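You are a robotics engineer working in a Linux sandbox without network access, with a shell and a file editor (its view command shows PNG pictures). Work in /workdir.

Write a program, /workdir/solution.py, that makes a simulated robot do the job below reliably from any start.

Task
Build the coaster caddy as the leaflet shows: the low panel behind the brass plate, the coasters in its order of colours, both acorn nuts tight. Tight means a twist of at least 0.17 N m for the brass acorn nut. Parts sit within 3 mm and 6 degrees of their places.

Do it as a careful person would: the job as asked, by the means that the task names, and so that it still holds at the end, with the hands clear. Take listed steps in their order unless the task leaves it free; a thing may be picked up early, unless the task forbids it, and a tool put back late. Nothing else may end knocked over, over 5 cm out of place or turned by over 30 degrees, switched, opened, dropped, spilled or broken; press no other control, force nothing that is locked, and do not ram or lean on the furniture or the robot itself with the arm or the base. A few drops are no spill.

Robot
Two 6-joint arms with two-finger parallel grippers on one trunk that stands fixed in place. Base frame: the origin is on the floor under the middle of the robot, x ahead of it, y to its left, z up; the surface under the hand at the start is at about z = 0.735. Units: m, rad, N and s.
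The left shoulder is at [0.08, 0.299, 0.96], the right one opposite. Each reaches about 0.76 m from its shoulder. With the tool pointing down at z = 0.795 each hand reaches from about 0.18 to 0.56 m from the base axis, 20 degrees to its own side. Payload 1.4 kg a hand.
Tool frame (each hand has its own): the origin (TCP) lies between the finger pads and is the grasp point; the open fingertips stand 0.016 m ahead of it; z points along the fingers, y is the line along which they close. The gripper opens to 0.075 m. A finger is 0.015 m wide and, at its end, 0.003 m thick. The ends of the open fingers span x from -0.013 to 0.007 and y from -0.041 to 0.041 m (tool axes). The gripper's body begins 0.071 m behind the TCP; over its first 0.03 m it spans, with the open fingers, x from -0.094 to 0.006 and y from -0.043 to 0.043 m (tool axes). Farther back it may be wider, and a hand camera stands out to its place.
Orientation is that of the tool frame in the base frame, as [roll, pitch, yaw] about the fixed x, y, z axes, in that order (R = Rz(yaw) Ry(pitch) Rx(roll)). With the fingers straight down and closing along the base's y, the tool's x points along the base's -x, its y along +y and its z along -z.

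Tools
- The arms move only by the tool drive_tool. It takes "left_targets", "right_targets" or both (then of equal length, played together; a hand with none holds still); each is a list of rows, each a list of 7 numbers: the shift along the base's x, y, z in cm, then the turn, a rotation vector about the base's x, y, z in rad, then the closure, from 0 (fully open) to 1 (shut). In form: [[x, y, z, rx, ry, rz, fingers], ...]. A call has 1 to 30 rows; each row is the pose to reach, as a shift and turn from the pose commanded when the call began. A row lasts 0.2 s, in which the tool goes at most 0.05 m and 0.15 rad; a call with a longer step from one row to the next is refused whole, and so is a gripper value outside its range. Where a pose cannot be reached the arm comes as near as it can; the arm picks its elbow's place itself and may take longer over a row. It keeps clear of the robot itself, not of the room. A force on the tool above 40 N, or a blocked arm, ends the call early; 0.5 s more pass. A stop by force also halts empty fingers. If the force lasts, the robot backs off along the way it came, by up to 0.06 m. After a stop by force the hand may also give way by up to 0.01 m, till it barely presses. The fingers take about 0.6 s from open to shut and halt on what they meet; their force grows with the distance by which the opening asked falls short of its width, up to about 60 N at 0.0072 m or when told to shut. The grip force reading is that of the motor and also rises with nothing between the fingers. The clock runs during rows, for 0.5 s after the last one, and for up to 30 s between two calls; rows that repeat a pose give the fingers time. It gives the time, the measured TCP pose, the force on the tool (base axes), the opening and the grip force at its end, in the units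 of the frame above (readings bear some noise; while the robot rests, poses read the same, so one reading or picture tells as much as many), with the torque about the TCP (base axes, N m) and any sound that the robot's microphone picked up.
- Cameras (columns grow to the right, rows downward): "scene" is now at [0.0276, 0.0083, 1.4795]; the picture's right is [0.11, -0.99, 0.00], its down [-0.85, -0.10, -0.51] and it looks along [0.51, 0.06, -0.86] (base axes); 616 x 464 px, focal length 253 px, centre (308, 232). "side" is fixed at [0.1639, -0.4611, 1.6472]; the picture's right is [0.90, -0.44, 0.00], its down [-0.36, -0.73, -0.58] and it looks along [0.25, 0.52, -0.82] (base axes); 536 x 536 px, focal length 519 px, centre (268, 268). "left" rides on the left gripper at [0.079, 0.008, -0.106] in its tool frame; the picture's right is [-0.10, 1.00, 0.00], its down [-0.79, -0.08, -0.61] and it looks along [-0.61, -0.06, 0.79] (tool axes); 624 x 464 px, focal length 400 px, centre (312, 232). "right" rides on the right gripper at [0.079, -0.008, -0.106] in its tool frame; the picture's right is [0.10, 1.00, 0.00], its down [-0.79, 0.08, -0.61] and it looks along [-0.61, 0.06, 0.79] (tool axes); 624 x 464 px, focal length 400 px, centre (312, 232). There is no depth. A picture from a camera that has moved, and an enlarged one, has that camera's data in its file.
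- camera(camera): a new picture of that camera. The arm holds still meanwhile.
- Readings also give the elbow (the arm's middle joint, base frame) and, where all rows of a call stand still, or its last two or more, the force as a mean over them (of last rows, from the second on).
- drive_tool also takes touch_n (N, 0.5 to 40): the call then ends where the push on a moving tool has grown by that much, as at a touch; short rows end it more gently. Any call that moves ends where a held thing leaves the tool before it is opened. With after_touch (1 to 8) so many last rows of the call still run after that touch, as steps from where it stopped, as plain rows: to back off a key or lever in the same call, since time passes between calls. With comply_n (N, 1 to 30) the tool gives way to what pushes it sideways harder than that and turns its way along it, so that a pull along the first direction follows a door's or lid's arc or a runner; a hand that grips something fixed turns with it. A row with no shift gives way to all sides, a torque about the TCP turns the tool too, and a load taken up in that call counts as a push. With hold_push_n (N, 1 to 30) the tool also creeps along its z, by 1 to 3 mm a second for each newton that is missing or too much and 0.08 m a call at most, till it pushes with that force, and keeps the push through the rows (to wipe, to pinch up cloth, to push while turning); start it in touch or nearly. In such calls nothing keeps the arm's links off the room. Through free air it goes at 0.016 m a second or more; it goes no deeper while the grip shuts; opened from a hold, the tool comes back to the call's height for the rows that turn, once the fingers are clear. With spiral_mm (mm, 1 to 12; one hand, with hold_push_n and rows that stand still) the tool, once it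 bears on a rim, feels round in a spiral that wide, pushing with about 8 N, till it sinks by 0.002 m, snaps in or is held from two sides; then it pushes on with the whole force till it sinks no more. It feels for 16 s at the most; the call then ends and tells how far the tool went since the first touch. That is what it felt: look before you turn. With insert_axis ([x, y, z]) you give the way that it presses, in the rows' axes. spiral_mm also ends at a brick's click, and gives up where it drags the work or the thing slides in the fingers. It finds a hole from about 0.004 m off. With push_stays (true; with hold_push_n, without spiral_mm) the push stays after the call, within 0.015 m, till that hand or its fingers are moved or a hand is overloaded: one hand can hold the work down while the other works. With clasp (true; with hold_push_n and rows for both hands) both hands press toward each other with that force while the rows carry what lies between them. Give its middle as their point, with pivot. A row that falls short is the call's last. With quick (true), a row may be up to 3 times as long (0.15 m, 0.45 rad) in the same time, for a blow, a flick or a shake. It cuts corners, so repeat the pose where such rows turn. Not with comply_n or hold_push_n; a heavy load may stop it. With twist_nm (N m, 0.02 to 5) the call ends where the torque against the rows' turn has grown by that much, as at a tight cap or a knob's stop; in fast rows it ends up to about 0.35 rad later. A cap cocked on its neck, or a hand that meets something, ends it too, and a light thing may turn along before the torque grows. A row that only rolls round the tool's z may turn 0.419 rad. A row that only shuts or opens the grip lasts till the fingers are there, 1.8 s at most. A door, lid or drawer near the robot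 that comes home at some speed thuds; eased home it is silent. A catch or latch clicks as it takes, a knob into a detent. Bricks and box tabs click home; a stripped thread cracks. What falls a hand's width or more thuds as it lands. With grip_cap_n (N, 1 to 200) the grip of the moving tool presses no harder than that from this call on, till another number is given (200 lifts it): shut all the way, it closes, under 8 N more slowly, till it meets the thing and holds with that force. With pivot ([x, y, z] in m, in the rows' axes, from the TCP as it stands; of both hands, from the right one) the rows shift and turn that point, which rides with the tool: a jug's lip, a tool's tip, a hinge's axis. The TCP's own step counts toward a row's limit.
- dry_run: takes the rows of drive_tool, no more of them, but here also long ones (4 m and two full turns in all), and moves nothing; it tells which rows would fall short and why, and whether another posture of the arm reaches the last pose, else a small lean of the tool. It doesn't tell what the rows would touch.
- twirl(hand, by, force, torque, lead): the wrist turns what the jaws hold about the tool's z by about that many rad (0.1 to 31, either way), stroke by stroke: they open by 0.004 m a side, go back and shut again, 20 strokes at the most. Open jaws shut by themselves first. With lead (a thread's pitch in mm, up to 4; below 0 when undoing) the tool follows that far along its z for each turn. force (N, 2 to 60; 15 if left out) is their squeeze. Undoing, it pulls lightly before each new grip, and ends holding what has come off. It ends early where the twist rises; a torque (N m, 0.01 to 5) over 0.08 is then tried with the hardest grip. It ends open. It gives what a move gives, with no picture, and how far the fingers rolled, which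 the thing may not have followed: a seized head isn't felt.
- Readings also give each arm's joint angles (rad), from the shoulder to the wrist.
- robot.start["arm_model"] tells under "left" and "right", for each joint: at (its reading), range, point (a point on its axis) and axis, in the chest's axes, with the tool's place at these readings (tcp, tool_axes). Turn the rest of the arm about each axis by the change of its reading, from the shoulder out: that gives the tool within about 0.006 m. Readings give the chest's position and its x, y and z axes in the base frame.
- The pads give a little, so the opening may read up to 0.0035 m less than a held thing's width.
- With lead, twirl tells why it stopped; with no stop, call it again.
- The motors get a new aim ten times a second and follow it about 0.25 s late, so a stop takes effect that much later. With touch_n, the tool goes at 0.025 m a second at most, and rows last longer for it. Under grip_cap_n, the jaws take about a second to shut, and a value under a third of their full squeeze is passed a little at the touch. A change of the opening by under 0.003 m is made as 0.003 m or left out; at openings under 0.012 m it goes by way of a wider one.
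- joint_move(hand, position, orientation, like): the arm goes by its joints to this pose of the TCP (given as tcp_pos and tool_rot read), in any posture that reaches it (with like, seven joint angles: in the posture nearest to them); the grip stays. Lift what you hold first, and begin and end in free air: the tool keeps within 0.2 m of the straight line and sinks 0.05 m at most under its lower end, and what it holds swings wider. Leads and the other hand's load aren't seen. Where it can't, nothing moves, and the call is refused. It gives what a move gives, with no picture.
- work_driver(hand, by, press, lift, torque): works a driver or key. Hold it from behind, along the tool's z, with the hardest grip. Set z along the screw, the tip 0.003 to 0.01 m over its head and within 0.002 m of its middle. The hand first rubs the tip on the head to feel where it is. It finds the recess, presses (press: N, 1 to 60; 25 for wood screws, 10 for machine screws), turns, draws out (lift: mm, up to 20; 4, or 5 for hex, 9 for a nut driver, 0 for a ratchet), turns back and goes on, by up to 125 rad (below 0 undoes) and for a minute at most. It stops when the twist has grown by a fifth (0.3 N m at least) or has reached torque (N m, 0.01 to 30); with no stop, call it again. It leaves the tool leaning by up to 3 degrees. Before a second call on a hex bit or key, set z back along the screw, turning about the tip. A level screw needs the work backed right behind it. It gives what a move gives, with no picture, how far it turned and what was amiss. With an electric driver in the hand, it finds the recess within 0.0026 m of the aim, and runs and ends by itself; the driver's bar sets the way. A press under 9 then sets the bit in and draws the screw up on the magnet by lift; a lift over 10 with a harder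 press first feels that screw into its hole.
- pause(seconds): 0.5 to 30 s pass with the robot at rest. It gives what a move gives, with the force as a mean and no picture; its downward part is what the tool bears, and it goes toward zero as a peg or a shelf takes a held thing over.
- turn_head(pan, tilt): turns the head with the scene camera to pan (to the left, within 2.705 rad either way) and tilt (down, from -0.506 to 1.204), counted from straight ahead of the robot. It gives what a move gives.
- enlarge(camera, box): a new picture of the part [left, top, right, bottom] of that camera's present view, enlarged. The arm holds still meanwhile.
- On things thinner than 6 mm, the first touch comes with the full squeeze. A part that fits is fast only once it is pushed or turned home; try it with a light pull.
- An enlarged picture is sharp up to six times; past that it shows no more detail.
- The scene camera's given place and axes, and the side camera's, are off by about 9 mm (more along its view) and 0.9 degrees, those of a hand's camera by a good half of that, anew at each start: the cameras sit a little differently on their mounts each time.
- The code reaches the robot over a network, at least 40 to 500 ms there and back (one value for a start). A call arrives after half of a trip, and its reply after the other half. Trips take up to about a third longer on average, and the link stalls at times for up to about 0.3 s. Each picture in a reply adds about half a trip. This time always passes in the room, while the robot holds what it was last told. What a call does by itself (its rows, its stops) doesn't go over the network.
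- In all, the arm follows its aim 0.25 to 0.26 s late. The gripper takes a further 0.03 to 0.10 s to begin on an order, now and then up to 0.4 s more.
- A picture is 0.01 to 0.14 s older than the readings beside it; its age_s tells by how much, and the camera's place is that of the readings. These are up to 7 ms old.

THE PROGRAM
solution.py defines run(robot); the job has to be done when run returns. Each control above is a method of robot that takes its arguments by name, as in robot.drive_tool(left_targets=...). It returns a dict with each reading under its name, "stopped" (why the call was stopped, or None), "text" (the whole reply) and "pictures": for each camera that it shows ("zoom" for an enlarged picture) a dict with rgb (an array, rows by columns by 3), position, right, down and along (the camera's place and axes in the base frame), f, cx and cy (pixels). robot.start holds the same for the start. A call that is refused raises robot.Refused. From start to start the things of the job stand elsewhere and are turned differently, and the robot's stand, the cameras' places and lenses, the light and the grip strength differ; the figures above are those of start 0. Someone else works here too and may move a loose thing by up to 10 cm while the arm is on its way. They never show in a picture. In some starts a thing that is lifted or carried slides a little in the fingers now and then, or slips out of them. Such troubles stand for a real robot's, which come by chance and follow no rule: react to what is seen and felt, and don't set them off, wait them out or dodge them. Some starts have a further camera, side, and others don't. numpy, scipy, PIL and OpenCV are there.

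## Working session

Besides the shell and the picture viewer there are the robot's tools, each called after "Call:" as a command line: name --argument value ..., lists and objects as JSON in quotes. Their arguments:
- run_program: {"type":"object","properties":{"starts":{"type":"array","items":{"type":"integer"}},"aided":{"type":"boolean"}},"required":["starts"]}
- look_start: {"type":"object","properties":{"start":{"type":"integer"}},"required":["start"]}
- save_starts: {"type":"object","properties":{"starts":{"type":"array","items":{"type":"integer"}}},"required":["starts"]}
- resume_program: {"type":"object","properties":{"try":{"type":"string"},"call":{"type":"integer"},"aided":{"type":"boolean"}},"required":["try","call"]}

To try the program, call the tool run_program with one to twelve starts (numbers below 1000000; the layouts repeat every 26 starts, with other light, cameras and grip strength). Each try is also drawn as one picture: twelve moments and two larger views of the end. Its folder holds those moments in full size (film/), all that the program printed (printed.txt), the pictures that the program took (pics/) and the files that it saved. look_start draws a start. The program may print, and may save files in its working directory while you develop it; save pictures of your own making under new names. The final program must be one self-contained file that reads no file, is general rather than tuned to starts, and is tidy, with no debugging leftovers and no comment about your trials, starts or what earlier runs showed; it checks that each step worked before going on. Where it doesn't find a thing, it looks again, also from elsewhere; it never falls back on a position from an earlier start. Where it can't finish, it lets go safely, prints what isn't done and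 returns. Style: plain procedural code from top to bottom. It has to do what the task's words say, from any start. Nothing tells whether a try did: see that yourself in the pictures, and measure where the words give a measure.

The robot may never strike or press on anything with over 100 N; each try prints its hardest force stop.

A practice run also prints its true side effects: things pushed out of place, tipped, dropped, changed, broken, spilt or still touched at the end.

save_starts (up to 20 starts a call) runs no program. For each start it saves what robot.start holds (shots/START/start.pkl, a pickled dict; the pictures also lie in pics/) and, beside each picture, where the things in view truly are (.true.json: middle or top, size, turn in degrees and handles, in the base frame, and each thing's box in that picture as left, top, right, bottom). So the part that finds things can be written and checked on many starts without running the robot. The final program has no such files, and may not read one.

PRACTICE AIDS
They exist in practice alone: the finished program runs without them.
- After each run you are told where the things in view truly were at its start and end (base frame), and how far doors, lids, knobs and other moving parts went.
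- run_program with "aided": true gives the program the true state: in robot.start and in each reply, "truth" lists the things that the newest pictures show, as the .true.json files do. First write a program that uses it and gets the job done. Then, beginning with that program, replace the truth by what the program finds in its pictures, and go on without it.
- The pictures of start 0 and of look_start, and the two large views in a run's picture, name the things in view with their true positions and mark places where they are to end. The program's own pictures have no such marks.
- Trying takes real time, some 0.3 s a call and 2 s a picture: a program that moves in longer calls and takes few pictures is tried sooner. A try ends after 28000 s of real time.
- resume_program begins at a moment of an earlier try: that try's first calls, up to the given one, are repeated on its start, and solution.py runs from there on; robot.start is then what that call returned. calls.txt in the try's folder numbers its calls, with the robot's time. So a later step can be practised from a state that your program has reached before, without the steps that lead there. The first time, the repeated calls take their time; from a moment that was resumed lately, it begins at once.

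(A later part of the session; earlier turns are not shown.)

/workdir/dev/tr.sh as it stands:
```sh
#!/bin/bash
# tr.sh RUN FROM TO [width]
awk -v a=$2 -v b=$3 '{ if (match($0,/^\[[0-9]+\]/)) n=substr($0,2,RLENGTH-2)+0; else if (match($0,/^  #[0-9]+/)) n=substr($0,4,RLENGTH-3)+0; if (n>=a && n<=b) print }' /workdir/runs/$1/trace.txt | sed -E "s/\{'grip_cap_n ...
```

Call:
run_program --starts '[53,61,69,76,64,67,55,58,59,60,62,63]'

```text
start 53: the program ran to its end; ended at 1197 s after 548 calls; force stops 0; side effects: none; picture: runs/016_start53/film.png
truly, at the start (base frame, m): walnut caddy end middle [0.48, -0.113, 0.806], turned 90.0 degrees; walnut caddy end middle [0.48, -0.183, 0.806], turned 90.0 degrees; tall leather panel middle [0.405, 0.302, 0.776], turned -90.0 degrees; low leather panel middle [0.35, 0.302, 0.762], turned -90.0 degrees; small burgundy coaster middle [0.49, 0.281, 0.789], turned -90.0 degrees; small green coaster middle [0.49, 0.392, 0.789], turned -90.0 degrees; small black coaster middle [0.49, 0.207, 0.789], turned -90.0 degrees; small black coaster middle [0.49, 0.318, 0.789], turned -90.0 degrees; small green coaster middle [0.49, 0.244, 0.789], turned -90.0 degrees; small burgundy coaster middle [0.49, 0.355, 0.789], turned -90.0 degrees; caddy handle middle [0.36, -0.153, 0.76], turned -90.0 degrees; brass acorn nut middle [0.439, -0.239, 0.754], turned 111.0 degrees; brass acorn nut middle [0.5, -0.253, 0.754], turned -90.0 degrees; brass letter h type middle [0.52, 0.478, 0.754], turned 0.0 degrees; brass letter y type middle [0.52, 0.538, 0.754], turned 87.0 degrees; brass star type middle [0.52, 0.597, 0.754], turned -86.0 degrees
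truly, at the end (base frame, m): walnut caddy end middle [0.45, 0.152, 0.816], turned -90.0 degrees; walnut caddy end middle [0.452, -0.036, 0.816], turned 90.0 degrees; tall leather panel middle [0.501, 0.058, 0.786], turned -89.0 degrees; low leather panel middle [0.4, 0.059, 0.772], turned -89.0 degrees; small burgundy coaster middle [0.452, -0.007, 0.799], turned -89.0 degrees; small green coaster middle [0.451, 0.097, 0.799], turned -89.0 degrees; small black coaster middle [0.451, 0.045, 0.799], turned -89.0 degrees; small black coaster middle [0.451, 0.071, 0.799], turned -90.0 degrees; small green coaster middle [0.452, 0.019, 0.799], turned -90.0 degrees; small burgundy coaster middle [0.45, 0.123, 0.799], turned -89.0 degrees; caddy handle middle [0.451, 0.058, 0.885], turned -90.0 degrees; brass acorn nut middle [0.439, -0.238, 0.754], turned 111.0 degrees; brass acorn nut middle [0.451, -0.036, 0.901], turned -118.0 degrees; brass letter h type middle [0.52, 0.478, 0.754], turned 0.0 degrees; brass letter y type middle [0.52, 0.538, 0.754], turned 87.0 degrees; brass star type middle [0.52, 0.597, 0.754], turned -86.0 degrees
Stopped: the left nut could neither be fitted nor put down.
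Not done: left nut

start 61: the program ran to its end; ended at 1472 s after 656 calls; force stops 0; side effects: none; picture: runs/016_start61/film.png
truly, at the start (base frame, m): walnut caddy end middle [0.48, -0.113, 0.806], turned 90.0 degrees; walnut caddy end middle [0.48, -0.183, 0.806], turned 90.0 degrees; tall leather panel middle [0.405, 0.302, 0.776], turned -90.0 degrees; low leather panel middle [0.35, 0.302, 0.762], turned -90.0 degrees; small burgundy coaster middle [0.49, 0.281, 0.789], turned -90.0 degrees; small green coaster middle [0.49, 0.392, 0.789], turned -90.0 degrees; small black coaster middle [0.49, 0.207, 0.789], turned -90.0 degrees; small black coaster middle [0.49, 0.318, 0.789], turned -90.0 degrees; small green coaster middle [0.49, 0.244, 0.789], turned -90.0 degrees; small burgundy coaster middle [0.49, 0.355, 0.789], turned -90.0 degrees; caddy handle middle [0.36, -0.153, 0.76], turned -90.0 degrees; brass acorn nut middle [0.446, -0.247, 0.754], turned -47.0 degrees; brass acorn nut middle [0.5, -0.253, 0.754], turned -90.0 degrees; caddy base middle [0.45, 0.057, 0.822], turned -90.0 degrees; caddy project board middle [0.45, 0.057, 0.752], turned -90.0 degrees; brass letter h type middle [0.52, 0.478, 0.754], turned 0.0 degrees
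truly, at the end (base frame, m): walnut caddy end middle [0.452, 0.151, 0.816], turned -90.0 degrees; walnut caddy end middle [0.452, -0.036, 0.816], turned 90.0 degrees; tall leather panel middle [0.502, 0.058, 0.786], turned -90.0 degrees; low leather panel middle [0.401, 0.059, 0.772], turned -90.0 degrees; small burgundy coaster middle [0.453, -0.008, 0.799], turned -90.0 degrees; small green coaster middle [0.452, 0.096, 0.799], turned -90.0 degrees; small black coaster middle [0.454, 0.044, 0.799], turned -90.0 degrees; small black coaster middle [0.453, 0.07, 0.799], turned -90.0 degrees; small green coaster middle [0.452, 0.018, 0.799], turned -90.0 degrees; small burgundy coaster middle [0.452, 0.122, 0.799], turned -90.0 degrees; caddy handle middle [0.452, 0.057, 0.885], turned -90.0 degrees; brass acorn nut middle [0.452, 0.15, 0.901], turned -72.0 degrees; brass acorn nut middle [0.452, -0.036, 0.901], turned -116.0 degrees; brass letter h type middle [0.52, 0.478, 0.754], turned 0.0 degrees; brass letter y type middle [0.52, 0.538, 0.754], turned 87.0 degrees; brass star type middle [0.52, 0.597, 0.754], turned -86.0 degrees
Not done: tall panel

start 69: the program ran to its end; ended at 1634 s after 722 calls; force stops 0; side effects: none; picture: runs/016_start69/film.png
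truly, at the start (base frame, m): walnut caddy end middle [0.53, -0.163, 0.806], turned 90.0 degrees; walnut caddy end middle [0.53, -0.233, 0.806], turned 90.0 degrees; tall leather panel middle [0.455, 0.252, 0.776], turned -90.0 degrees; low leather panel middle [0.4, 0.252, 0.762], turned -90.0 degrees; small burgundy coaster middle [0.54, 0.231, 0.789], turned -90.0 degrees; small green coaster middle [0.54, 0.342, 0.789], turned -90.0 degrees; small black coaster middle [0.54, 0.157, 0.789], turned -90.0 degrees; small black coaster middle [0.54, 0.268, 0.789], turned -90.0 degrees; small green coaster middle [0.54, 0.194, 0.789], turned -90.0 degrees; small burgundy coaster middle [0.54, 0.305, 0.789], turned -90.0 degrees; caddy handle middle [0.41, -0.203, 0.76], turned -90.0 degrees; brass acorn nut middle [0.47, -0.322, 0.754], turned -148.0 degrees; brass acorn nut middle [0.545, -0.32, 0.754], turned -123.0 degrees; caddy base middle [0.5, 0.007, 0.822], turned -90.0 degrees; caddy project board middle [0.5, 0.007, 0.752], turned -90.0 degrees; brass letter y type middle [0.57, 0.488, 0.754], turned 87.0 degrees
truly, at the end (base frame, m): walnut caddy end middle [0.507, 0.101, 0.816], turned -91.0 degrees; walnut caddy end middle [0.506, -0.087, 0.816], turned 90.0 degrees; tall leather panel middle [0.557, 0.006, 0.786], turned -90.0 degrees; low leather panel middle [0.456, 0.008, 0.772], turned -90.0 degrees; small burgundy coaster middle [0.506, -0.058, 0.799], turned -90.0 degrees; small green coaster middle [0.509, 0.046, 0.799], turned -90.0 degrees; small black coaster middle [0.508, -0.006, 0.799], turned -90.0 degrees; small black coaster middle [0.508, 0.02, 0.799], turned -90.0 degrees; small green coaster middle [0.508, -0.032, 0.799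], turned -90.0 degrees; small burgundy coaster middle [0.509, 0.072, 0.799], turned -90.0 degrees; caddy handle middle [0.507, 0.007, 0.885], turned -91.0 degrees; brass acorn nut middle [0.507, 0.1, 0.901], turned -93.0 degrees; brass acorn nut middle [0.505, -0.087, 0.901], turned -110.0 degrees; brass letter h type middle [0.57, 0.428, 0.754], turned 0.0 degrees; brass letter y type middle [0.57, 0.488, 0.754], turned 87.0 degrees; brass star type middle [0.57, 0.547, 0.754], turned -86.0 degrees
Not done: tall panel

start 76: the program ran to its end; ended at 1658 s after 627 calls; force stops 0; side effects: none; picture: runs/016_start76/film.png
truly, at the start (base frame, m): walnut caddy end middle [0.53, -0.313, 0.806], turned 90.0 degrees; walnut caddy end middle [0.53, -0.383, 0.806], turned 90.0 degrees; tall leather panel middle [0.455, 0.102, 0.776], turned -90.0 degrees; low leather panel middle [0.4, 0.102, 0.762], turned -90.0 degrees; small burgundy coaster middle [0.54, 0.081, 0.789], turned -90.0 degrees; small green coaster middle [0.54, 0.192, 0.789], turned -90.0 degrees; small black coaster middle [0.54, 0.007, 0.789], turned -90.0 degrees; small black coaster middle [0.54, 0.118, 0.789], turned -90.0 degrees; small green coaster middle [0.54, 0.044, 0.789], turned -90.0 degrees; small burgundy coaster middle [0.54, 0.155, 0.789], turned -90.0 degrees; caddy handle middle [0.41, -0.353, 0.76], turned -90.0 degrees; brass acorn nut middle [0.5, -0.452, 0.754], turned 31.0 degrees; brass acorn nut middle [0.569, -0.462, 0.754], turned 54.0 degrees; caddy base middle [0.5, -0.143, 0.822], turned -90.0 degrees; caddy project board middle [0.5, -0.143, 0.752], turned -90.0 degrees; brass star type middle [0.57, 0.397, 0.754], turned -86.0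 degrees
truly, at the end (base frame, m): walnut caddy end middle [0.506, -0.047, 0.816], turned -92.0 degrees; walnut caddy end middle [0.502, -0.234, 0.816], turned 89.0 degrees; tall leather panel middle [0.554, -0.143, 0.786], turned -91.0 degrees; low leather panel middle [0.453, -0.139, 0.772], turned -91.0 degrees; small burgundy coaster middle [0.503, -0.206, 0.799], turned -91.0 degrees; small green coaster middle [0.506, -0.102, 0.799], turned -91.0 degrees; small black coaster middle [0.504, -0.154, 0.799], turned -91.0 degrees; small black coaster middle [0.505, -0.128, 0.799], turned -91.0 degrees; small green coaster middle [0.504, -0.18, 0.799], turned -91.0 degrees; small burgundy coaster middle [0.505, -0.076, 0.799], turned -91.0 degrees; caddy handle middle [0.504, -0.141, 0.885], turned -91.0 degrees; brass acorn nut middle [0.502, -0.234, 0.901], turned 45.0 degrees; brass acorn nut middle [0.506, -0.047, 0.901], turned 107.0 degrees; brass star type middle [0.57, 0.397, 0.754], turned -86.0 degrees; brass letter s type middle [0.57, 0.457, 0.754], turned 2.0 degrees; brass letter y type middle [0.57, 0.338, 0.754], turned 87.0 degrees
Not done: tall panel

start 64: the program ran to its end; ended at 1650 s after 727 calls; force stops 0; side effects: none; picture: runs/016_start64/film.png
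truly, at the start (base frame, m): walnut caddy end middle [0.53, -0.263, 0.806], turned 90.0 degrees; walnut caddy end middle [0.53, -0.333, 0.806], turned 90.0 degrees; tall leather panel middle [0.455, 0.152, 0.776], turned -90.0 degrees; low leather panel middle [0.4, 0.152, 0.762], turned -90.0 degrees; small burgundy coaster middle [0.54, 0.131, 0.789], turned -90.0 degrees; small green coaster middle [0.54, 0.242, 0.789], turned -90.0 degrees; small black coaster middle [0.54, 0.057, 0.789], turned -90.0 degrees; small black coaster middle [0.54, 0.168, 0.789], turned -90.0 degrees; small green coaster middle [0.54, 0.094, 0.789], turned -90.0 degrees; small burgundy coaster middle [0.54, 0.205, 0.789], turned -90.0 degrees; caddy handle middle [0.41, -0.303, 0.76], turned -90.0 degrees; brass acorn nut middle [0.505, -0.389, 0.754], turned 104.0 degrees; brass acorn nut middle [0.55, -0.403, 0.754], turned -90.0 degrees; caddy base middle [0.5, -0.093, 0.822], turned -90.0 degrees; caddy project board middle [0.5, -0.093, 0.752], turned -90.0 degrees; brass star type middle [0.57, 0.447, 0.754], turned -86.0 degrees
truly, at the end (base frame, m): walnut caddy end middle [0.506, 0.0, 0.816], turned -91.0 degrees; walnut caddy end middle [0.504, -0.187, 0.816], turned 90.0 degrees; tall leather panel middle [0.555, -0.095, 0.786], turned -91.0 degrees; low leather panel middle [0.454, -0.093, 0.772], turned -90.0 degrees; small burgundy coaster middle [0.505, -0.159, 0.799], turned -90.0 degrees; small green coaster middle [0.506, -0.055, 0.799], turned -90.0 degrees; small black coaster middle [0.506, -0.107, 0.799], turned -91.0 degrees; small black coaster middle [0.506, -0.081, 0.799], turned -90.0 degrees; small green coaster middle [0.506, -0.133, 0.799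], turned -90.0 degrees; small burgundy coaster middle [0.508, -0.028, 0.799], turned -90.0 degrees; caddy handle middle [0.505, -0.094, 0.885], turned -91.0 degrees; brass acorn nut middle [0.505, 0.0, 0.901], turned 156.0 degrees; brass acorn nut middle [0.504, -0.187, 0.901], turned -78.0 degrees; brass star type middle [0.57, 0.447, 0.754], turned -86.0 degrees; brass letter y type middle [0.57, 0.388, 0.754], turned 87.0 degrees; brass letter s type middle [0.57, 0.507, 0.754], turned 2.0 degrees
Not done: tall panel

start 67: the program ran to its end; ended at 1593 s after 685 calls; force stops 0; side effects: none; picture: runs/016_start67/film.png
truly, at the start (base frame, m): walnut caddy end middle [0.53, -0.263, 0.806], turned 90.0 degrees; walnut caddy end middle [0.53, -0.333, 0.806], turned 90.0 degrees; tall leather panel middle [0.455, 0.152, 0.776], turned -90.0 degrees; low leather panel middle [0.4, 0.152, 0.762], turned -90.0 degrees; small burgundy coaster middle [0.54, 0.131, 0.789], turned -90.0 degrees; small green coaster middle [0.54, 0.242, 0.789], turned -90.0 degrees; small black coaster middle [0.54, 0.057, 0.789], turned -90.0 degrees; small black coaster middle [0.54, 0.168, 0.789], turned -90.0 degrees; small green coaster middle [0.54, 0.094, 0.789], turned -90.0 degrees; small burgundy coaster middle [0.54, 0.205, 0.789], turned -90.0 degrees; caddy handle middle [0.41, -0.303, 0.76], turned -90.0 degrees; brass acorn nut middle [0.483, -0.418, 0.754], turned 44.0 degrees; brass acorn nut middle [0.55, -0.403, 0.754], turned -90.0 degrees; caddy base middle [0.5, -0.093, 0.822], turned -90.0 degrees; caddy project board middle [0.5, -0.093, 0.752], turned -90.0 degrees; brass star type middle [0.57, 0.447, 0.754], turned -86.0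 degrees
truly, at the end (base frame, m): walnut caddy end middle [0.505, 0.003, 0.816], turned -91.0 degrees; walnut caddy end middle [0.502, -0.185, 0.816], turned 89.0 degrees; tall leather panel middle [0.553, -0.092, 0.786], turned -91.0 degrees; low leather panel middle [0.453, -0.09, 0.772], turned -91.0 degrees; small burgundy coaster middle [0.503, -0.156, 0.799], turned -91.0 degrees; small green coaster middle [0.506, -0.052, 0.799], turned -91.0 degrees; small black coaster middle [0.504, -0.104, 0.799], turned -91.0 degrees; small black coaster middle [0.504, -0.078, 0.799], turned -91.0 degrees; small green coaster middle [0.504, -0.13, 0.799], turned -91.0 degrees; small burgundy coaster middle [0.505, -0.026, 0.799], turned -91.0 degrees; caddy handle middle [0.504, -0.091, 0.885], turned -91.0 degrees; brass acorn nut middle [0.501, -0.185, 0.901], turned 78.0 degrees; brass acorn nut middle [0.504, 0.002, 0.901], turned -39.0 degrees; brass star type middle [0.57, 0.447, 0.754], turned -86.0 degrees; brass letter y type middle [0.57, 0.388, 0.754], turned 87.0 degrees; brass letter s type middle [0.57, 0.507, 0.754], turned 2.0 degrees
Not done: tall panel

start 55: the program ran to its end; ended at 1733 s after 726 calls; force stops 0; side effects: none; picture: runs/016_start55/film.png
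truly, at the start (base frame, m): walnut caddy end middle [0.53, -0.213, 0.806], turned 90.0 degrees; walnut caddy end middle [0.53, -0.283, 0.806], turned 90.0 degrees; tall leather panel middle [0.455, 0.202, 0.776], turned -90.0 degrees; low leather panel middle [0.4, 0.202, 0.762], turned -90.0 degrees; small burgundy coaster middle [0.54, 0.181, 0.789], turned -90.0 degrees; small green coaster middle [0.54, 0.292, 0.789], turned -90.0 degrees; small black coaster middle [0.54, 0.107, 0.789], turned -90.0 degrees; small black coaster middle [0.54, 0.218, 0.789], turned -90.0 degrees; small green coaster middle [0.54, 0.144, 0.789], turned -90.0 degrees; small burgundy coaster middle [0.54, 0.255, 0.789], turned -90.0 degrees; caddy handle middle [0.41, -0.253, 0.76], turned -90.0 degrees; brass acorn nut middle [0.485, -0.353, 0.754], turned -90.0 degrees; brass acorn nut middle [0.55, -0.353, 0.754], turned -90.0 degrees; caddy base middle [0.5, -0.043, 0.822], turned -90.0 degrees; caddy project board middle [0.5, -0.043, 0.752], turned -90.0 degrees; brass letter y type middle [0.57, 0.438, 0.754], turned 87.0 degrees
truly, at the end (base frame, m): walnut caddy end middle [0.504, 0.046, 0.816], turned -94.0 degrees; walnut caddy end middle [0.488, -0.141, 0.816], turned 85.0 degrees; tall leather panel middle [0.546, -0.052, 0.786], turned -95.0 degrees; low leather panel middle [0.445, -0.045, 0.772], turned -95.0 degrees; small burgundy coaster middle [0.492, -0.112, 0.799], turned -95.0 degrees; small green coaster middle [0.501, -0.009, 0.799], turned -95.0 degrees; small black coaster middle [0.497, -0.06, 0.799], turned -95.0 degrees; small black coaster middle [0.499, -0.034, 0.799], turned -95.0 degrees; small green coaster middle [0.493, -0.086, 0.799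], turned -95.0 degrees; small burgundy coaster middle [0.501, 0.018, 0.799], turned -95.0 degrees; caddy handle middle [0.496, -0.047, 0.885], turned -95.0 degrees; brass acorn nut middle [0.488, -0.14, 0.901], turned -83.0 degrees; brass acorn nut middle [0.503, 0.046, 0.901], turned -85.0 degrees; brass letter y type middle [0.57, 0.438, 0.754], turned 87.0 degrees; brass letter h type middle [0.57, 0.378, 0.754], turned 0.0 degrees; brass star type middle [0.57, 0.497, 0.754], turned -86.0 degrees
Not done: tall panel

start 58: the program ran to its end; ended at 410 s after 205 calls; force stops 0; side effects: none; picture: runs/016_start58/film.png
truly, at the start (base frame, m): walnut caddy end middle [0.53, -0.213, 0.806], turned 90.0 degrees; walnut caddy end middle [0.53, -0.283, 0.806], turned 90.0 degrees; tall leather panel middle [0.455, 0.202, 0.776], turned -90.0 degrees; low leather panel middle [0.4, 0.202, 0.762], turned -90.0 degrees; small burgundy coaster middle [0.54, 0.181, 0.789], turned -90.0 degrees; small green coaster middle [0.54, 0.292, 0.789], turned -90.0 degrees; small black coaster middle [0.54, 0.107, 0.789], turned -90.0 degrees; small black coaster middle [0.54, 0.218, 0.789], turned -90.0 degrees; small green coaster middle [0.54, 0.144, 0.789], turned -90.0 degrees; small burgundy coaster middle [0.54, 0.255, 0.789], turned -90.0 degrees; caddy handle middle [0.41, -0.253, 0.76], turned -90.0 degrees; brass acorn nut middle [0.485, -0.353, 0.754], turned -90.0 degrees; brass acorn nut middle [0.532, -0.343, 0.754], turned 95.0 degrees; caddy base middle [0.5, -0.043, 0.822], turned -90.0 degrees; caddy project board middle [0.5, -0.043, 0.752], turned -90.0 degrees; brass letter y type middle [0.57, 0.438, 0.754], turned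 87.0 degrees
truly, at the end (base frame, m): walnut caddy end middle [0.62, 0.036, 0.806], turned 179.0 degrees; walnut caddy end middle [0.501, -0.13, 0.816], turned 86.0 degrees; tall leather panel middle [0.455, 0.202, 0.776], turned -90.0 degrees; low leather panel middle [0.4, 0.202, 0.762], turned -90.0 degrees; small burgundy coaster middle [0.54, 0.181, 0.789], turned -90.0 degrees; small green coaster middle [0.54, 0.292, 0.789], turned -90.0 degrees; small black coaster middle [0.54, 0.107, 0.789], turned -90.0 degrees; small black coaster middle [0.54, 0.219, 0.789], turned -90.0 degrees; small green coaster middle [0.54, 0.144, 0.789], turned -90.0 degrees; small burgundy coaster middle [0.54, 0.255, 0.789], turned -90.0 degrees; caddy handle middle [0.41, -0.253, 0.76], turned -90.0 degrees; brass acorn nut middle [0.485, -0.353, 0.754], turned -90.0 degrees; brass acorn nut middle [0.532, -0.343, 0.754], turned 95.0 degrees; brass letter y type middle [0.57, 0.438, 0.754], turned 87.0 degrees; brass letter h type middle [0.57, 0.378, 0.754], turned 0.0 degrees; brass star type middle [0.57, 0.497, 0.754], turned -86.0 degrees
Stopped: the left end could neither be fitted nor put down.
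Not done: left end, tall panel, low panel, first black coaster, second black coaster, first green coaster, second green coaster, first burgundy coaster, second burgundy coaster, handle, right nut, left nut

start 59: the program ran to its end; ended at 1502 s after 664 calls; force stops 0; side effects: none; picture: runs/016_start59/film.png
truly, at the start (base frame, m): walnut caddy end middle [0.53, -0.213, 0.806], turned 90.0 degrees; walnut caddy end middle [0.53, -0.283, 0.806], turned 90.0 degrees; tall leather panel middle [0.455, 0.202, 0.776], turned -90.0 degrees; low leather panel middle [0.4, 0.202, 0.762], turned -90.0 degrees; small burgundy coaster middle [0.54, 0.181, 0.789], turned -90.0 degrees; small green coaster middle [0.54, 0.292, 0.789], turned -90.0 degrees; small black coaster middle [0.54, 0.107, 0.789], turned -90.0 degrees; small black coaster middle [0.54, 0.218, 0.789], turned -90.0 degrees; small green coaster middle [0.54, 0.144, 0.789], turned -90.0 degrees; small burgundy coaster middle [0.54, 0.255, 0.789], turned -90.0 degrees; caddy handle middle [0.41, -0.253, 0.76], turned -90.0 degrees; brass acorn nut middle [0.493, -0.366, 0.754], turned 74.0 degrees; brass acorn nut middle [0.55, -0.353, 0.754], turned -90.0 degrees; brass letter y type middle [0.57, 0.438, 0.754], turned 87.0 degrees; brass star type middle [0.57, 0.497, 0.754], turned -86.0 degrees; brass letter h type middle [0.57, 0.378, 0.754], turned 0.0 degrees
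truly, at the end (base frame, m): walnut caddy end middle [0.504, 0.05, 0.816], turned -91.0 degrees; walnut caddy end middle [0.501, -0.137, 0.816], turned 89.0 degrees; tall leather panel middle [0.552, -0.045, 0.786], turned -91.0 degrees; low leather panel middle [0.451, -0.044, 0.772], turned -91.0 degrees; small burgundy coaster middle [0.502, -0.108, 0.799], turned -91.0 degrees; small green coaster middle [0.505, -0.005, 0.799], turned -91.0 degrees; small black coaster middle [0.503, -0.057, 0.799], turned -91.0 degrees; small black coaster middle [0.503, -0.03, 0.799], turned -91.0 degrees; small green coaster middle [0.502, -0.083, 0.799], turned -91.0 degrees; small burgundy coaster middle [0.504, 0.022, 0.799], turned -91.0 degrees; caddy handle middle [0.503, -0.043, 0.885], turned -91.0 degrees; brass acorn nut middle [0.504, 0.05, 0.901], turned 146.0 degrees; brass acorn nut middle [0.501, -0.137, 0.901], turned -76.0 degrees; brass letter y type middle [0.57, 0.438, 0.754], turned 87.0 degrees; brass letter h type middle [0.57, 0.378, 0.754], turned 0.0 degrees; brass star type middle [0.57, 0.497, 0.754], turned -86.0 degrees
Not done: tall panel

start 60: the program ran to its end; ended at 1573 s after 695 calls; force stops 0; side effects: none; picture: runs/016_start60/film.png
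truly, at the start (base frame, m): walnut caddy end middle [0.53, -0.213, 0.806], turned 90.0 degrees; walnut caddy end middle [0.53, -0.283, 0.806], turned 90.0 degrees; tall leather panel middle [0.455, 0.202, 0.776], turned -90.0 degrees; low leather panel middle [0.4, 0.202, 0.762], turned -90.0 degrees; small burgundy coaster middle [0.54, 0.181, 0.789], turned -90.0 degrees; small green coaster middle [0.54, 0.292, 0.789], turned -90.0 degrees; small black coaster middle [0.54, 0.107, 0.789], turned -90.0 degrees; small black coaster middle [0.54, 0.218, 0.789], turned -90.0 degrees; small green coaster middle [0.54, 0.144, 0.789], turned -90.0 degrees; small burgundy coaster middle [0.54, 0.255, 0.789], turned -90.0 degrees; caddy handle middle [0.41, -0.253, 0.76], turned -90.0 degrees; brass acorn nut middle [0.485, -0.353, 0.754], turned -90.0 degrees; brass acorn nut middle [0.55, -0.353, 0.754], turned -90.0 degrees; caddy base middle [0.5, -0.043, 0.822], turned -90.0 degrees; caddy project board middle [0.5, -0.043, 0.752], turned -90.0 degrees; brass letter y type middle [0.57, 0.438, 0.754], turned 87.0 degrees
truly, at the end (base frame, m): walnut caddy end middle [0.505, 0.049, 0.816], turned -91.0 degrees; walnut caddy end middle [0.502, -0.138, 0.816], turned 90.0 degrees; tall leather panel middle [0.554, -0.046, 0.786], turned -91.0 degrees; low leather panel middle [0.453, -0.045, 0.772], turned -91.0 degrees; small burgundy coaster middle [0.505, -0.109, 0.799], turned -91.0 degrees; small green coaster middle [0.505, -0.005, 0.799], turned -91.0 degrees; small black coaster middle [0.505, -0.057, 0.799], turned -90.0 degrees; small black coaster middle [0.504, -0.031, 0.799], turned -90.0 degrees; small green coaster middle [0.503, -0.083,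 0.799], turned -91.0 degrees; small burgundy coaster middle [0.505, 0.021, 0.799], turned -91.0 degrees; caddy handle middle [0.504, -0.045, 0.885], turned -91.0 degrees; brass acorn nut middle [0.502, -0.137, 0.901], turned -117.0 degrees; brass acorn nut middle [0.505, 0.05, 0.901], turned -37.0 degrees; brass letter y type middle [0.57, 0.438, 0.754], turned 87.0 degrees; brass letter h type middle [0.57, 0.378, 0.754], turned 0.0 degrees; brass star type middle [0.57, 0.497, 0.754], turned -86.0 degrees
Not done: tall panel

start 62: the program ran to its end; ended at 184 s after 76 calls; force stops 2, the hardest at 47 N; side effects: none; picture: runs/016_start62/film.png
truly, at the start (base frame, m): walnut caddy end middle [0.53, -0.213, 0.806], turned 90.0 degrees; walnut caddy end middle [0.53, -0.283, 0.806], turned 90.0 degrees; tall leather panel middle [0.455, 0.202, 0.776], turned -90.0 degrees; low leather panel middle [0.4, 0.202, 0.762], turned -90.0 degrees; small burgundy coaster middle [0.54, 0.181, 0.789], turned -90.0 degrees; small green coaster middle [0.54, 0.292, 0.789], turned -90.0 degrees; small black coaster middle [0.54, 0.107, 0.789], turned -90.0 degrees; small black coaster middle [0.54, 0.218, 0.789], turned -90.0 degrees; small green coaster middle [0.54, 0.144, 0.789], turned -90.0 degrees; small burgundy coaster middle [0.54, 0.255, 0.789], turned -90.0 degrees; caddy handle middle [0.41, -0.253, 0.76], turned -90.0 degrees; brass acorn nut middle [0.485, -0.353, 0.754], turned -90.0 degrees; brass acorn nut middle [0.55, -0.353, 0.754], turned -90.0 degrees; brass letter y type middle [0.57, 0.438, 0.754], turned 87.0 degrees; brass star type middle [0.57, 0.497, 0.754], turned -86.0 degrees; brass letter h type middle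 [0.57, 0.378, 0.754], turned 0.0 degrees
truly, at the end (base frame, m): walnut caddy end middle [0.53, -0.213, 0.806], turned 90.0 degrees; walnut caddy end middle [0.389, 0.04, 0.803], turned 174.0 degrees; tall leather panel middle [0.455, 0.208, 0.776], turned -89.0 degrees; low leather panel middle [0.4, 0.202, 0.762], turned -90.0 degrees; small burgundy coaster middle [0.54, 0.181, 0.789], turned -90.0 degrees; small green coaster middle [0.54, 0.292, 0.789], turned -90.0 degrees; small black coaster middle [0.54, 0.107, 0.789], turned -90.0 degrees; small black coaster middle [0.54, 0.218, 0.789], turned -90.0 degrees; small green coaster middle [0.54, 0.144, 0.789], turned -90.0 degrees; small burgundy coaster middle [0.54, 0.255, 0.789], turned -90.0 degrees; caddy handle middle [0.41, -0.283, 0.76], turned -88.0 degrees; brass acorn nut middle [0.485, -0.353, 0.754], turned -90.0 degrees; brass acorn nut middle [0.55, -0.353, 0.754], turned -90.0 degrees; brass letter y type middle [0.57, 0.438, 0.754], turned 87.0 degrees; brass letter h type middle [0.57, 0.378, 0.754], turned 0.0 degrees; brass star type middle [0.57, 0.497, 0.754], turned -86.0 degrees
Stopped: the right end could neither be fitted nor put down.
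Not done: right end, left end, tall panel, low panel, first black coaster, second black coaster, first green coaster, second green coaster, first burgundy coaster, second burgundy coaster, handle, right nut, left nut

start 63: the program ran to its end; ended at 1499 s after 682 calls; force stops 0; side effects: none; picture: runs/016_start63/film.png
truly, at the start (base frame, m): walnut caddy end middle [0.53, -0.213, 0.806], turned 90.0 degrees; walnut caddy end middle [0.53, -0.283, 0.806], turned 90.0 degrees; tall leather panel middle [0.455, 0.202, 0.776], turned -90.0 degrees; low leather panel middle [0.4, 0.202, 0.762], turned -90.0 degrees; small burgundy coaster middle [0.54, 0.181, 0.789], turned -90.0 degrees; small green coaster middle [0.54, 0.292, 0.789], turned -90.0 degrees; small black coaster middle [0.54, 0.107, 0.789], turned -90.0 degrees; small black coaster middle [0.54, 0.218, 0.789], turned -90.0 degrees; small green coaster middle [0.54, 0.144, 0.789], turned -90.0 degrees; small burgundy coaster middle [0.54, 0.255, 0.789], turned -90.0 degrees; caddy handle middle [0.41, -0.253, 0.76], turned -90.0 degrees; brass acorn nut middle [0.485, -0.353, 0.754], turned -90.0 degrees; brass acorn nut middle [0.56, -0.369, 0.754], turned -70.0 degrees; brass letter y type middle [0.57, 0.438, 0.754], turned 87.0 degrees; brass star type middle [0.57, 0.497, 0.754], turned -86.0 degrees; brass letter h type middle [0.57, 0.378, 0.754], turned 0.0 degrees
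truly, at the end (base frame, m): walnut caddy end middle [0.507, 0.049, 0.816], turned -91.0 degrees; walnut caddy end middle [0.504, -0.138, 0.816], turned 89.0 degrees; tall leather panel middle [0.555, -0.046, 0.786], turned -91.0 degrees; low leather panel middle [0.455, -0.045, 0.772], turned -91.0 degrees; small burgundy coaster middle [0.505, -0.109, 0.799], turned -91.0 degrees; small green coaster middle [0.507, -0.005, 0.799], turned -91.0 degrees; small black coaster middle [0.506, -0.057, 0.799], turned -91.0 degrees; small black coaster middle [0.507, -0.032, 0.799], turned -91.0 degrees; small green coaster middle [0.505, -0.084, 0.799], turned -91.0 degrees; small burgundy coaster middle [0.506, 0.021, 0.799], turned -91.0 degrees; caddy handle middle [0.506, -0.045, 0.885], turned -91.0 degrees; brass acorn nut middle [0.506, 0.049, 0.901], turned -119.0 degrees; brass acorn nut middle [0.503, -0.138, 0.901], turned -65.0 degrees; brass letter y type middle [0.57, 0.438, 0.754], turned 87.0 degrees; brass letter h type middle [0.57, 0.378, 0.754], turned 0.0 degrees; brass star type middle [0.57, 0.497, 0.754], turned -86.0 degrees
Not done: tall panel
```

```bash
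cd /workdir/dev; ./tr.sh 016_start62 30 76 210
```

```text
 #31 t85.0 r13 F[0.5, 1.1, -0.6] Mz-0.04 gap 74.9 0.0 
 #33 t90.1 r17 F[0.0, 0.4, -1.3] Mz-0.03 gap 74.9 0.0 
[34] look board:219/0.85 base:393/0.86 rel base [-0.13 -0.02 0.04]
[34] LOOK_FOR right nut False [0. 0. -100. 0. 0. 0.] None
[35] look board:213/0.96 base:216/0.85 rel base [-0.17 0.04 0.02]
[35] LOOK_FOR right nut True [-15.14 -310.03 -0. -0. -0. 0. ] None
[36] look board:221/0.88 base:393/0.85 rel base [-0.13 -0.02 0.04]
[36] LOOK_FOR left nut False [0. 0. -100. 0. 0. 0.] None
[37] look board:213/0.96 base:216/0.84 rel base [-0.17 0.03 0.02]
[37] LOOK_FOR left nut True [50.05 -309.97 -0. -0. -0. 0.06] None
[37] PLAN right end r at [0. 0. 105.] yaw -0 pitch 40 goal [-0. -93. 10.] 0 cost 0.53 room 7.9 drop 0
 #38 t102.9 r18 F[0.7, 0.2, 1.3] Mz-0.03 gap 25.1 0.0 
[40] look board:127/0.91 base:120/0.82 right end:144/0.89 rel base [-0.2 0.11 0.02]
 #41 t105.7 r3 F[-2.2, 0.9, -1.1] Mz0.02 gap 25.1 0.0 
[41] -> err [0.52 0.04 0.57 0.03 0.01 0.01]
 #42 t107.6 r6 F[0.1, 0.4, 1.1] Mz0.04 gap 25.1 0.1 
[42] -> err [-1.55 0.01 -0.74 0.03 -0.02 0.01]
 #43 t108.7 r2 F[-0.7, -0.9, 0.7] Mz-0.03 gap 25.1 0.1 
[43] -> err [1.23 -0.23 0.16 0.09 -0.03 0. ]
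 #44 t110.2 r3 F[0.9, -0.2, 0.7] Mz-0.02 gap 15.6 50.2 
 #45 t113.1 r11 F[0.5, 0.4, -2.7] Mz-0.03 gap 15.2 49.9 
[45] -> err [3.14 0.07 1.46 -0.02 0.86 -0.02]
[45] TAKE right end True
 #46 t116.0 r10 F[-0.7, -1.6, -2.0] Mz-0.01 gap 15.2 50.0 
 #47 t122.7 l27 F[-1.1, 0.3, -0.7] Mz0.02 gap 74.9 0.0 
[50] look board:228/0.96 base:149/0.85 right end:185/0.18 rel [0.77 -6.76 166.73 -1.38 -0.21 -0.07] base [-0.07 0.15 -0.04] grip [-1.05 0.19 0.6 0.07 0.1 0.11]
[50] INSERT right end False [0.77 -6.76 166.73 -1.38 -0.21 -0.07]
 #51 t128.0 r3 F[-1.1, -2.2, -1.8] Mz0.01 gap 15.2 49.9 
 #52 t129.6 l3 F[-1.3, 0.7, -0.6] Mz-0.04 gap 74.9 0.2 
[55] look board:228/0.96 base:147/0.86 right end:187/0.13 rel [0.61 -6.59 167.14 -1.36 -0.2 -0.16] base [-0.01 0.25 -0.06] grip [-0.66 0.1 0.7 0.08 0. 0.06]
[55] SNAP right grip [7.4 -0.03 15.03 0.24 2.2 -0.05]
[55] look board:227/0.96 base:143/0.85 right end:191/0.27 rel [-0.15 -7.81 151.28 -1.64 1.67 -0.43] base [-0. 0.23 -0.04] grip [7.41 -0.12 14.75 0.38 1.87 0.01]
[55] INSERT right end False [-0.15 -7.81 151.28 -1.64 1.67 -0.43]
 #56 t140.8 l26 F[1.5, 0.6, 1.1] Mz0.02 gap 74.9 0.0 
 #57 t147.6 r25 F[0.3, -4.3, 5.8] Mz0.05 gap 15.6 49.7 stopped in row 23 (right hand): the force on the tool passed its limit at 47 N (the readings are from after the stop); the commanded pose is now the measur
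 #58 t149.3 pause {'seconds': 1} F[-1.4, -1.5, 8.2] Mz0.03 gap 15.6 49.6 ['stops so far: 1, the hardest at 47 N']
[58] travel failed right [-108.02 15.68 165.93]
 #59 t151.5 r7 F[-3.5, -5.3, 6.7] Mz-0.31 gap 15.6 49.9 stopped in row 6 (right hand): the force on the tool passed its limit at 42 N (the readings are from after the stop); the commanded pose is now the measur
 #60 t153.2 pause {'seconds': 1} F[-0.4, -0.6, -1.0] Mz0.0 gap 15.6 49.8 ['stops so far: 2, the hardest at 47 N']
[60] travel failed right [-108.02 75.68 165.93]
[60] PUT_ASIDE False
 #61 t155.4 r6 F[1.8, 2.3, 0.6] Mz0.13 gap 15.6 49.5 ['stops so far: 2, the hardest at 47 N']
 #62 t157.0 r4 F[1.4, 1.8, 2.1] Mz0.05 gap 15.6 49.4 ['stops so far: 2, the hardest at 47 N']
[62] -> rel [-115.54 111.85 0.69 1.03 1.25 90.24]
[64] look board:209/0.42 base:301/0.03 right end:109/0.11 rel [-115.86 115.26 0.48 2.29 0.45 90.33] base [-0.05 0.33 0.02] grip [6.32 -0.03 15.36 0.01 0.43 -0.01]
 #65 t161.4 r3 F[-0.1, 2.8, 6.9] Mz0.11 gap 15.6 49.8 ['stops so far: 2, the hardest at 47 N']
[65] -> rel [-111.66 117.79 -4.3 1.15 -0.17 90.1 ]
 #66 t162.9 r4 F[-2.6, 3.3, 20.1] Mz-0.06 gap 15.6 49.8 ['stops so far: 2, the hardest at 47 N']
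[66] -> rel [-111.94 117.56 -5.75 1.3 -0.13 89.92]
 #67 t164.4 r4 F[0.0, 0.7, -1.3] Mz-0.03 gap 15.6 49.9 ['stops so far: 2, the hardest at 47 N']
[67] -> rel [-115.35 107.13 30.96 0.37 1.92 89.12]
 #68 t166.2 r5 F[-1.6, -1.0, -0.8] Mz0.04 gap 15.6 50.2 ['stops so far: 2, the hardest at 47 N']
 #69 t168.1 r6 F[-0.5, -0.2, 0.5] Mz-0.02 gap 15.6 50.3 ['stops so far: 2, the hardest at 47 N']
[69] -> rel [-110.38 172.3 1.17 0.16 0.49 89.86]
[71] look board:276/0.61 base:77/0.06 right end:117/0.03 rel [-110.44 173.12 2.08 0.4 0.29 89.91] base [-0.06 0.41 -0. ] grip [6.25 0.04 15.33 0.02 0.41 -0. ]
[71] SNAP right grip [0.67 -0.01 27.55 0.01 -1.64 -0.02]
[71] look board:282/0.59 base:82/0.07 right end:134/0.17 rel [-110.57 189.1 -3.4 2.03 -1.32 89.88] base [0.16 0.47 0.04] grip [0.54 -0.02 27.49 -0. -1.61 -0.02]
 #72 t172.8 r3 F[-2.2, 0.4, -2.3] Mz0.04 gap 15.6 50.4 ['stops so far: 2, the hardest at 47 N']
[72] -> rel [-108.72 175.1 -8.46 0.23 -0.11 89.9 ]
 #73 t174.1 r3 F[-1.9, 0.6, 0.7] Mz-0.01 gap 15.6 50.2 ['stops so far: 2, the hardest at 47 N']
[73] -> rel [-109.07 174.1 -10.46 0.38 -0.11 89.98]
 #74 t175.4 r3 F[-1.3, 0.1, 0.3] Mz-0.07 gap 23.2 0.0 ['stops so far: 2, the hardest at 47 N']
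 #75 t176.9 r4 F[-0.5, -0.2, -0.4] Mz0.0 gap 23.6 0.0 ['stops so far: 2, the hardest at 47 N']
[75] -> err [-0.89 -5.17 1.65 0.71 -0.11 -0.48]
[75] PUT_ASIDE True
 #76 t183.4 r28 F[0.3, -0.8, -1.6] Mz0.01 gap 23.6 0.0 ['stops so far: 2, the hardest at 47 N']
[76] real 481 {'drive_tool': (42, 280), 'turn_head': (1, 1), 'camera': (20, 42), 'enlarge': (11, 25), 'pause': (2, 13)} cpu 49
```

View /workdir/runs/016_start62/film.png

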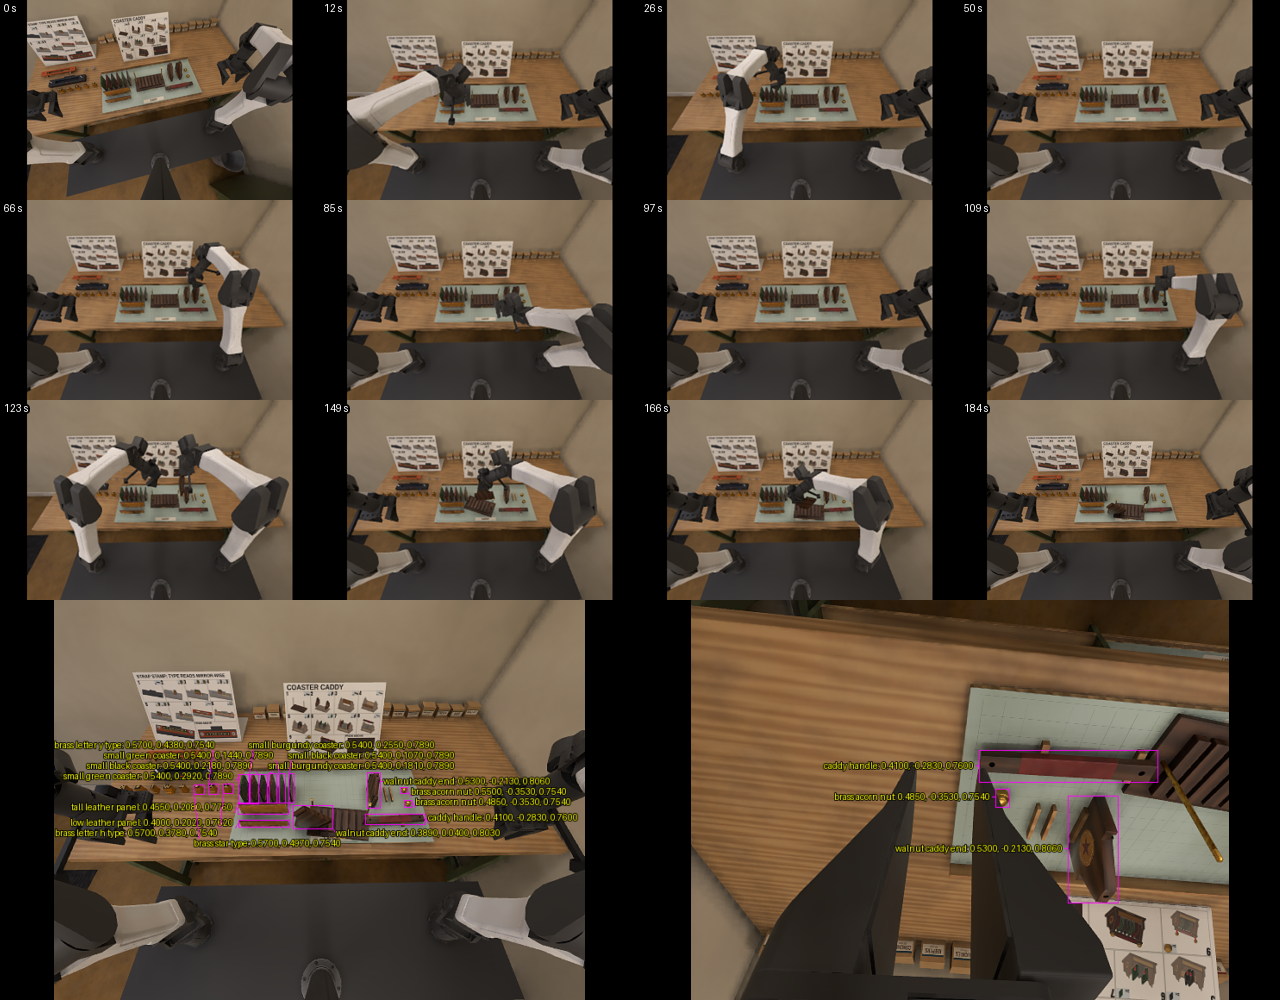

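View /workdir/runs/016_start62/o_0050.jpg

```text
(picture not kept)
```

```bash
cd /workdir/runs; for r in 016_*; do echo == $r; grep -h "SNAP\|left the tool\|TAKE.*False\|INSERT.*False\|ENTER False\|SLIDE_IN\|PUT_ASIDE\|NO WATCH\|travel failed\|other arm\|NONE" $r/trace.txt | sed -E 's/  +/ /g; s/\[ /[/g' | cut -c1-100 | head -14; done
```

```text
== 016_start53
[89] SNAP right grip [2.17 0.02 3.89 -0.07 0.01 0.04]
[544] PUT_ASIDE False
[544] PUT_ASIDE False
== 016_start55
[76] SLIDE_IN failed
[77] INSERT right end False [-18.28 -0.23 163.97 -0.03 4.52 0.21]
[83] INSERT right end False [11.85 5.5 167.43 0.51 -0.28 3.71]
[92] PUT_ASIDE True
[445] TAKE right nut False
[723] travel failed left [-139.74 -68.38 193.43]
== 016_start58
[126] SLIDE_IN failed
[127] INSERT left end False [6.43 -2.06 162.77 -0.12 0.56 -0.47]
[129] NO WATCHER
[183] ENTER False
[184] INSERT left end False [1.3 -0.25 159.2 -0.39 -0.39 0.05]
[188] SNAP left grip [-12.45 -0.08 -7.62 0.05 25.44 0.02]
[191] travel failed left [115.1 16.99 135.71]
[195] SNAP left grip [-18.77 -0.03 -6.86 -0.1 46.59 0.13]
[199] PUT_ASIDE False
[199] PUT_ASIDE False
== 016_start59
== 016_start60
[692] travel failed left [-130.66 -57.6 187.85]
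== 016_start61
[115] SNAP left grip [-5.31 -0.08 -8.93 0.06 1.58 -0.03]
[646] travel failed right [-122.9 51.97 193.69]
== 016_start62
[50] INSERT right end False [0.77 -6.76 166.73 -1.38 -0.21 -0.07]
[55] SNAP right grip [7.4 -0.03 15.03 0.24 2.2 -0.05]
[55] INSERT right end False [-0.15 -7.81 151.28 -1.64 1.67 -0.43]
[58] travel failed right [-108.02 15.68 165.93]
[60] travel failed right [-108.02 75.68 165.93]
[60] PUT_ASIDE False
[71] SNAP right grip [0.67 -0.01 27.55 0.01 -1.64 -0.02]
[75] PUT_ASIDE True
== 016_start63
[381] TAKE right nut False
[679] travel failed left [-128.83 -60.61 187.11]
== 016_start64
[10] travel failed left [12.09 178.82 187.27]
[12] travel failed left [-41.85 210.85 190.62]
[14] travel failed left [-23.14 163.43 203.65]
[724] travel failed left [-134.74 -51.15 199.2 ]
== 016_start67
[14] travel failed left [-43.54 204.52 175.6 ]
[16] travel failed left [-28.87 160.66 188.5 ]
 #44 t110.0 r10 F[0.0, -0.1, -1.1] Mz-0.02 gap 0.0 37.1 stopped in row 6 (right hand): the held thin
 #106 t231.5 l11 F[0.9, -0.6, -1.7] Mz-0.01 gap 0.0 36.8 stopped in row 7 (left hand): the held thin
[675] travel failed left [-129.96 -53. 184.65]
== 016_start69
[100] SNAP left grip [1.07 -0.2 1.71 -0.12 1.16 -0.4 ]
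[141] SNAP left grip [-0.06 -0.16 -1.4 -0.3 0.3 -0.49]
[585] NO WATCHER
== 016_start76
[15] travel failed left [-48.72 205.55 189.19]
[17] travel failed left [-31.23 166.53 201.64]
[47] NO WATCHER
 #136 t321.8 l10 F[-1.2, 0.5, -0.8] Mz-0.01 gap 0.0 38.5 stopped in row 8 (left hand): the held thin
[143] SNAP tall panel [-45.23 244.5 0.21 0.04 0.31 0.33]
[165] NO WATCHER
[191] NO WATCHER
[216] NO WATCHER
[238] NO WATCHER
[258] NO WATCHER
[307] NO WATCHER
[356] NO WATCHER
[377] NO WATCHER
[495] NO WATCHER
```

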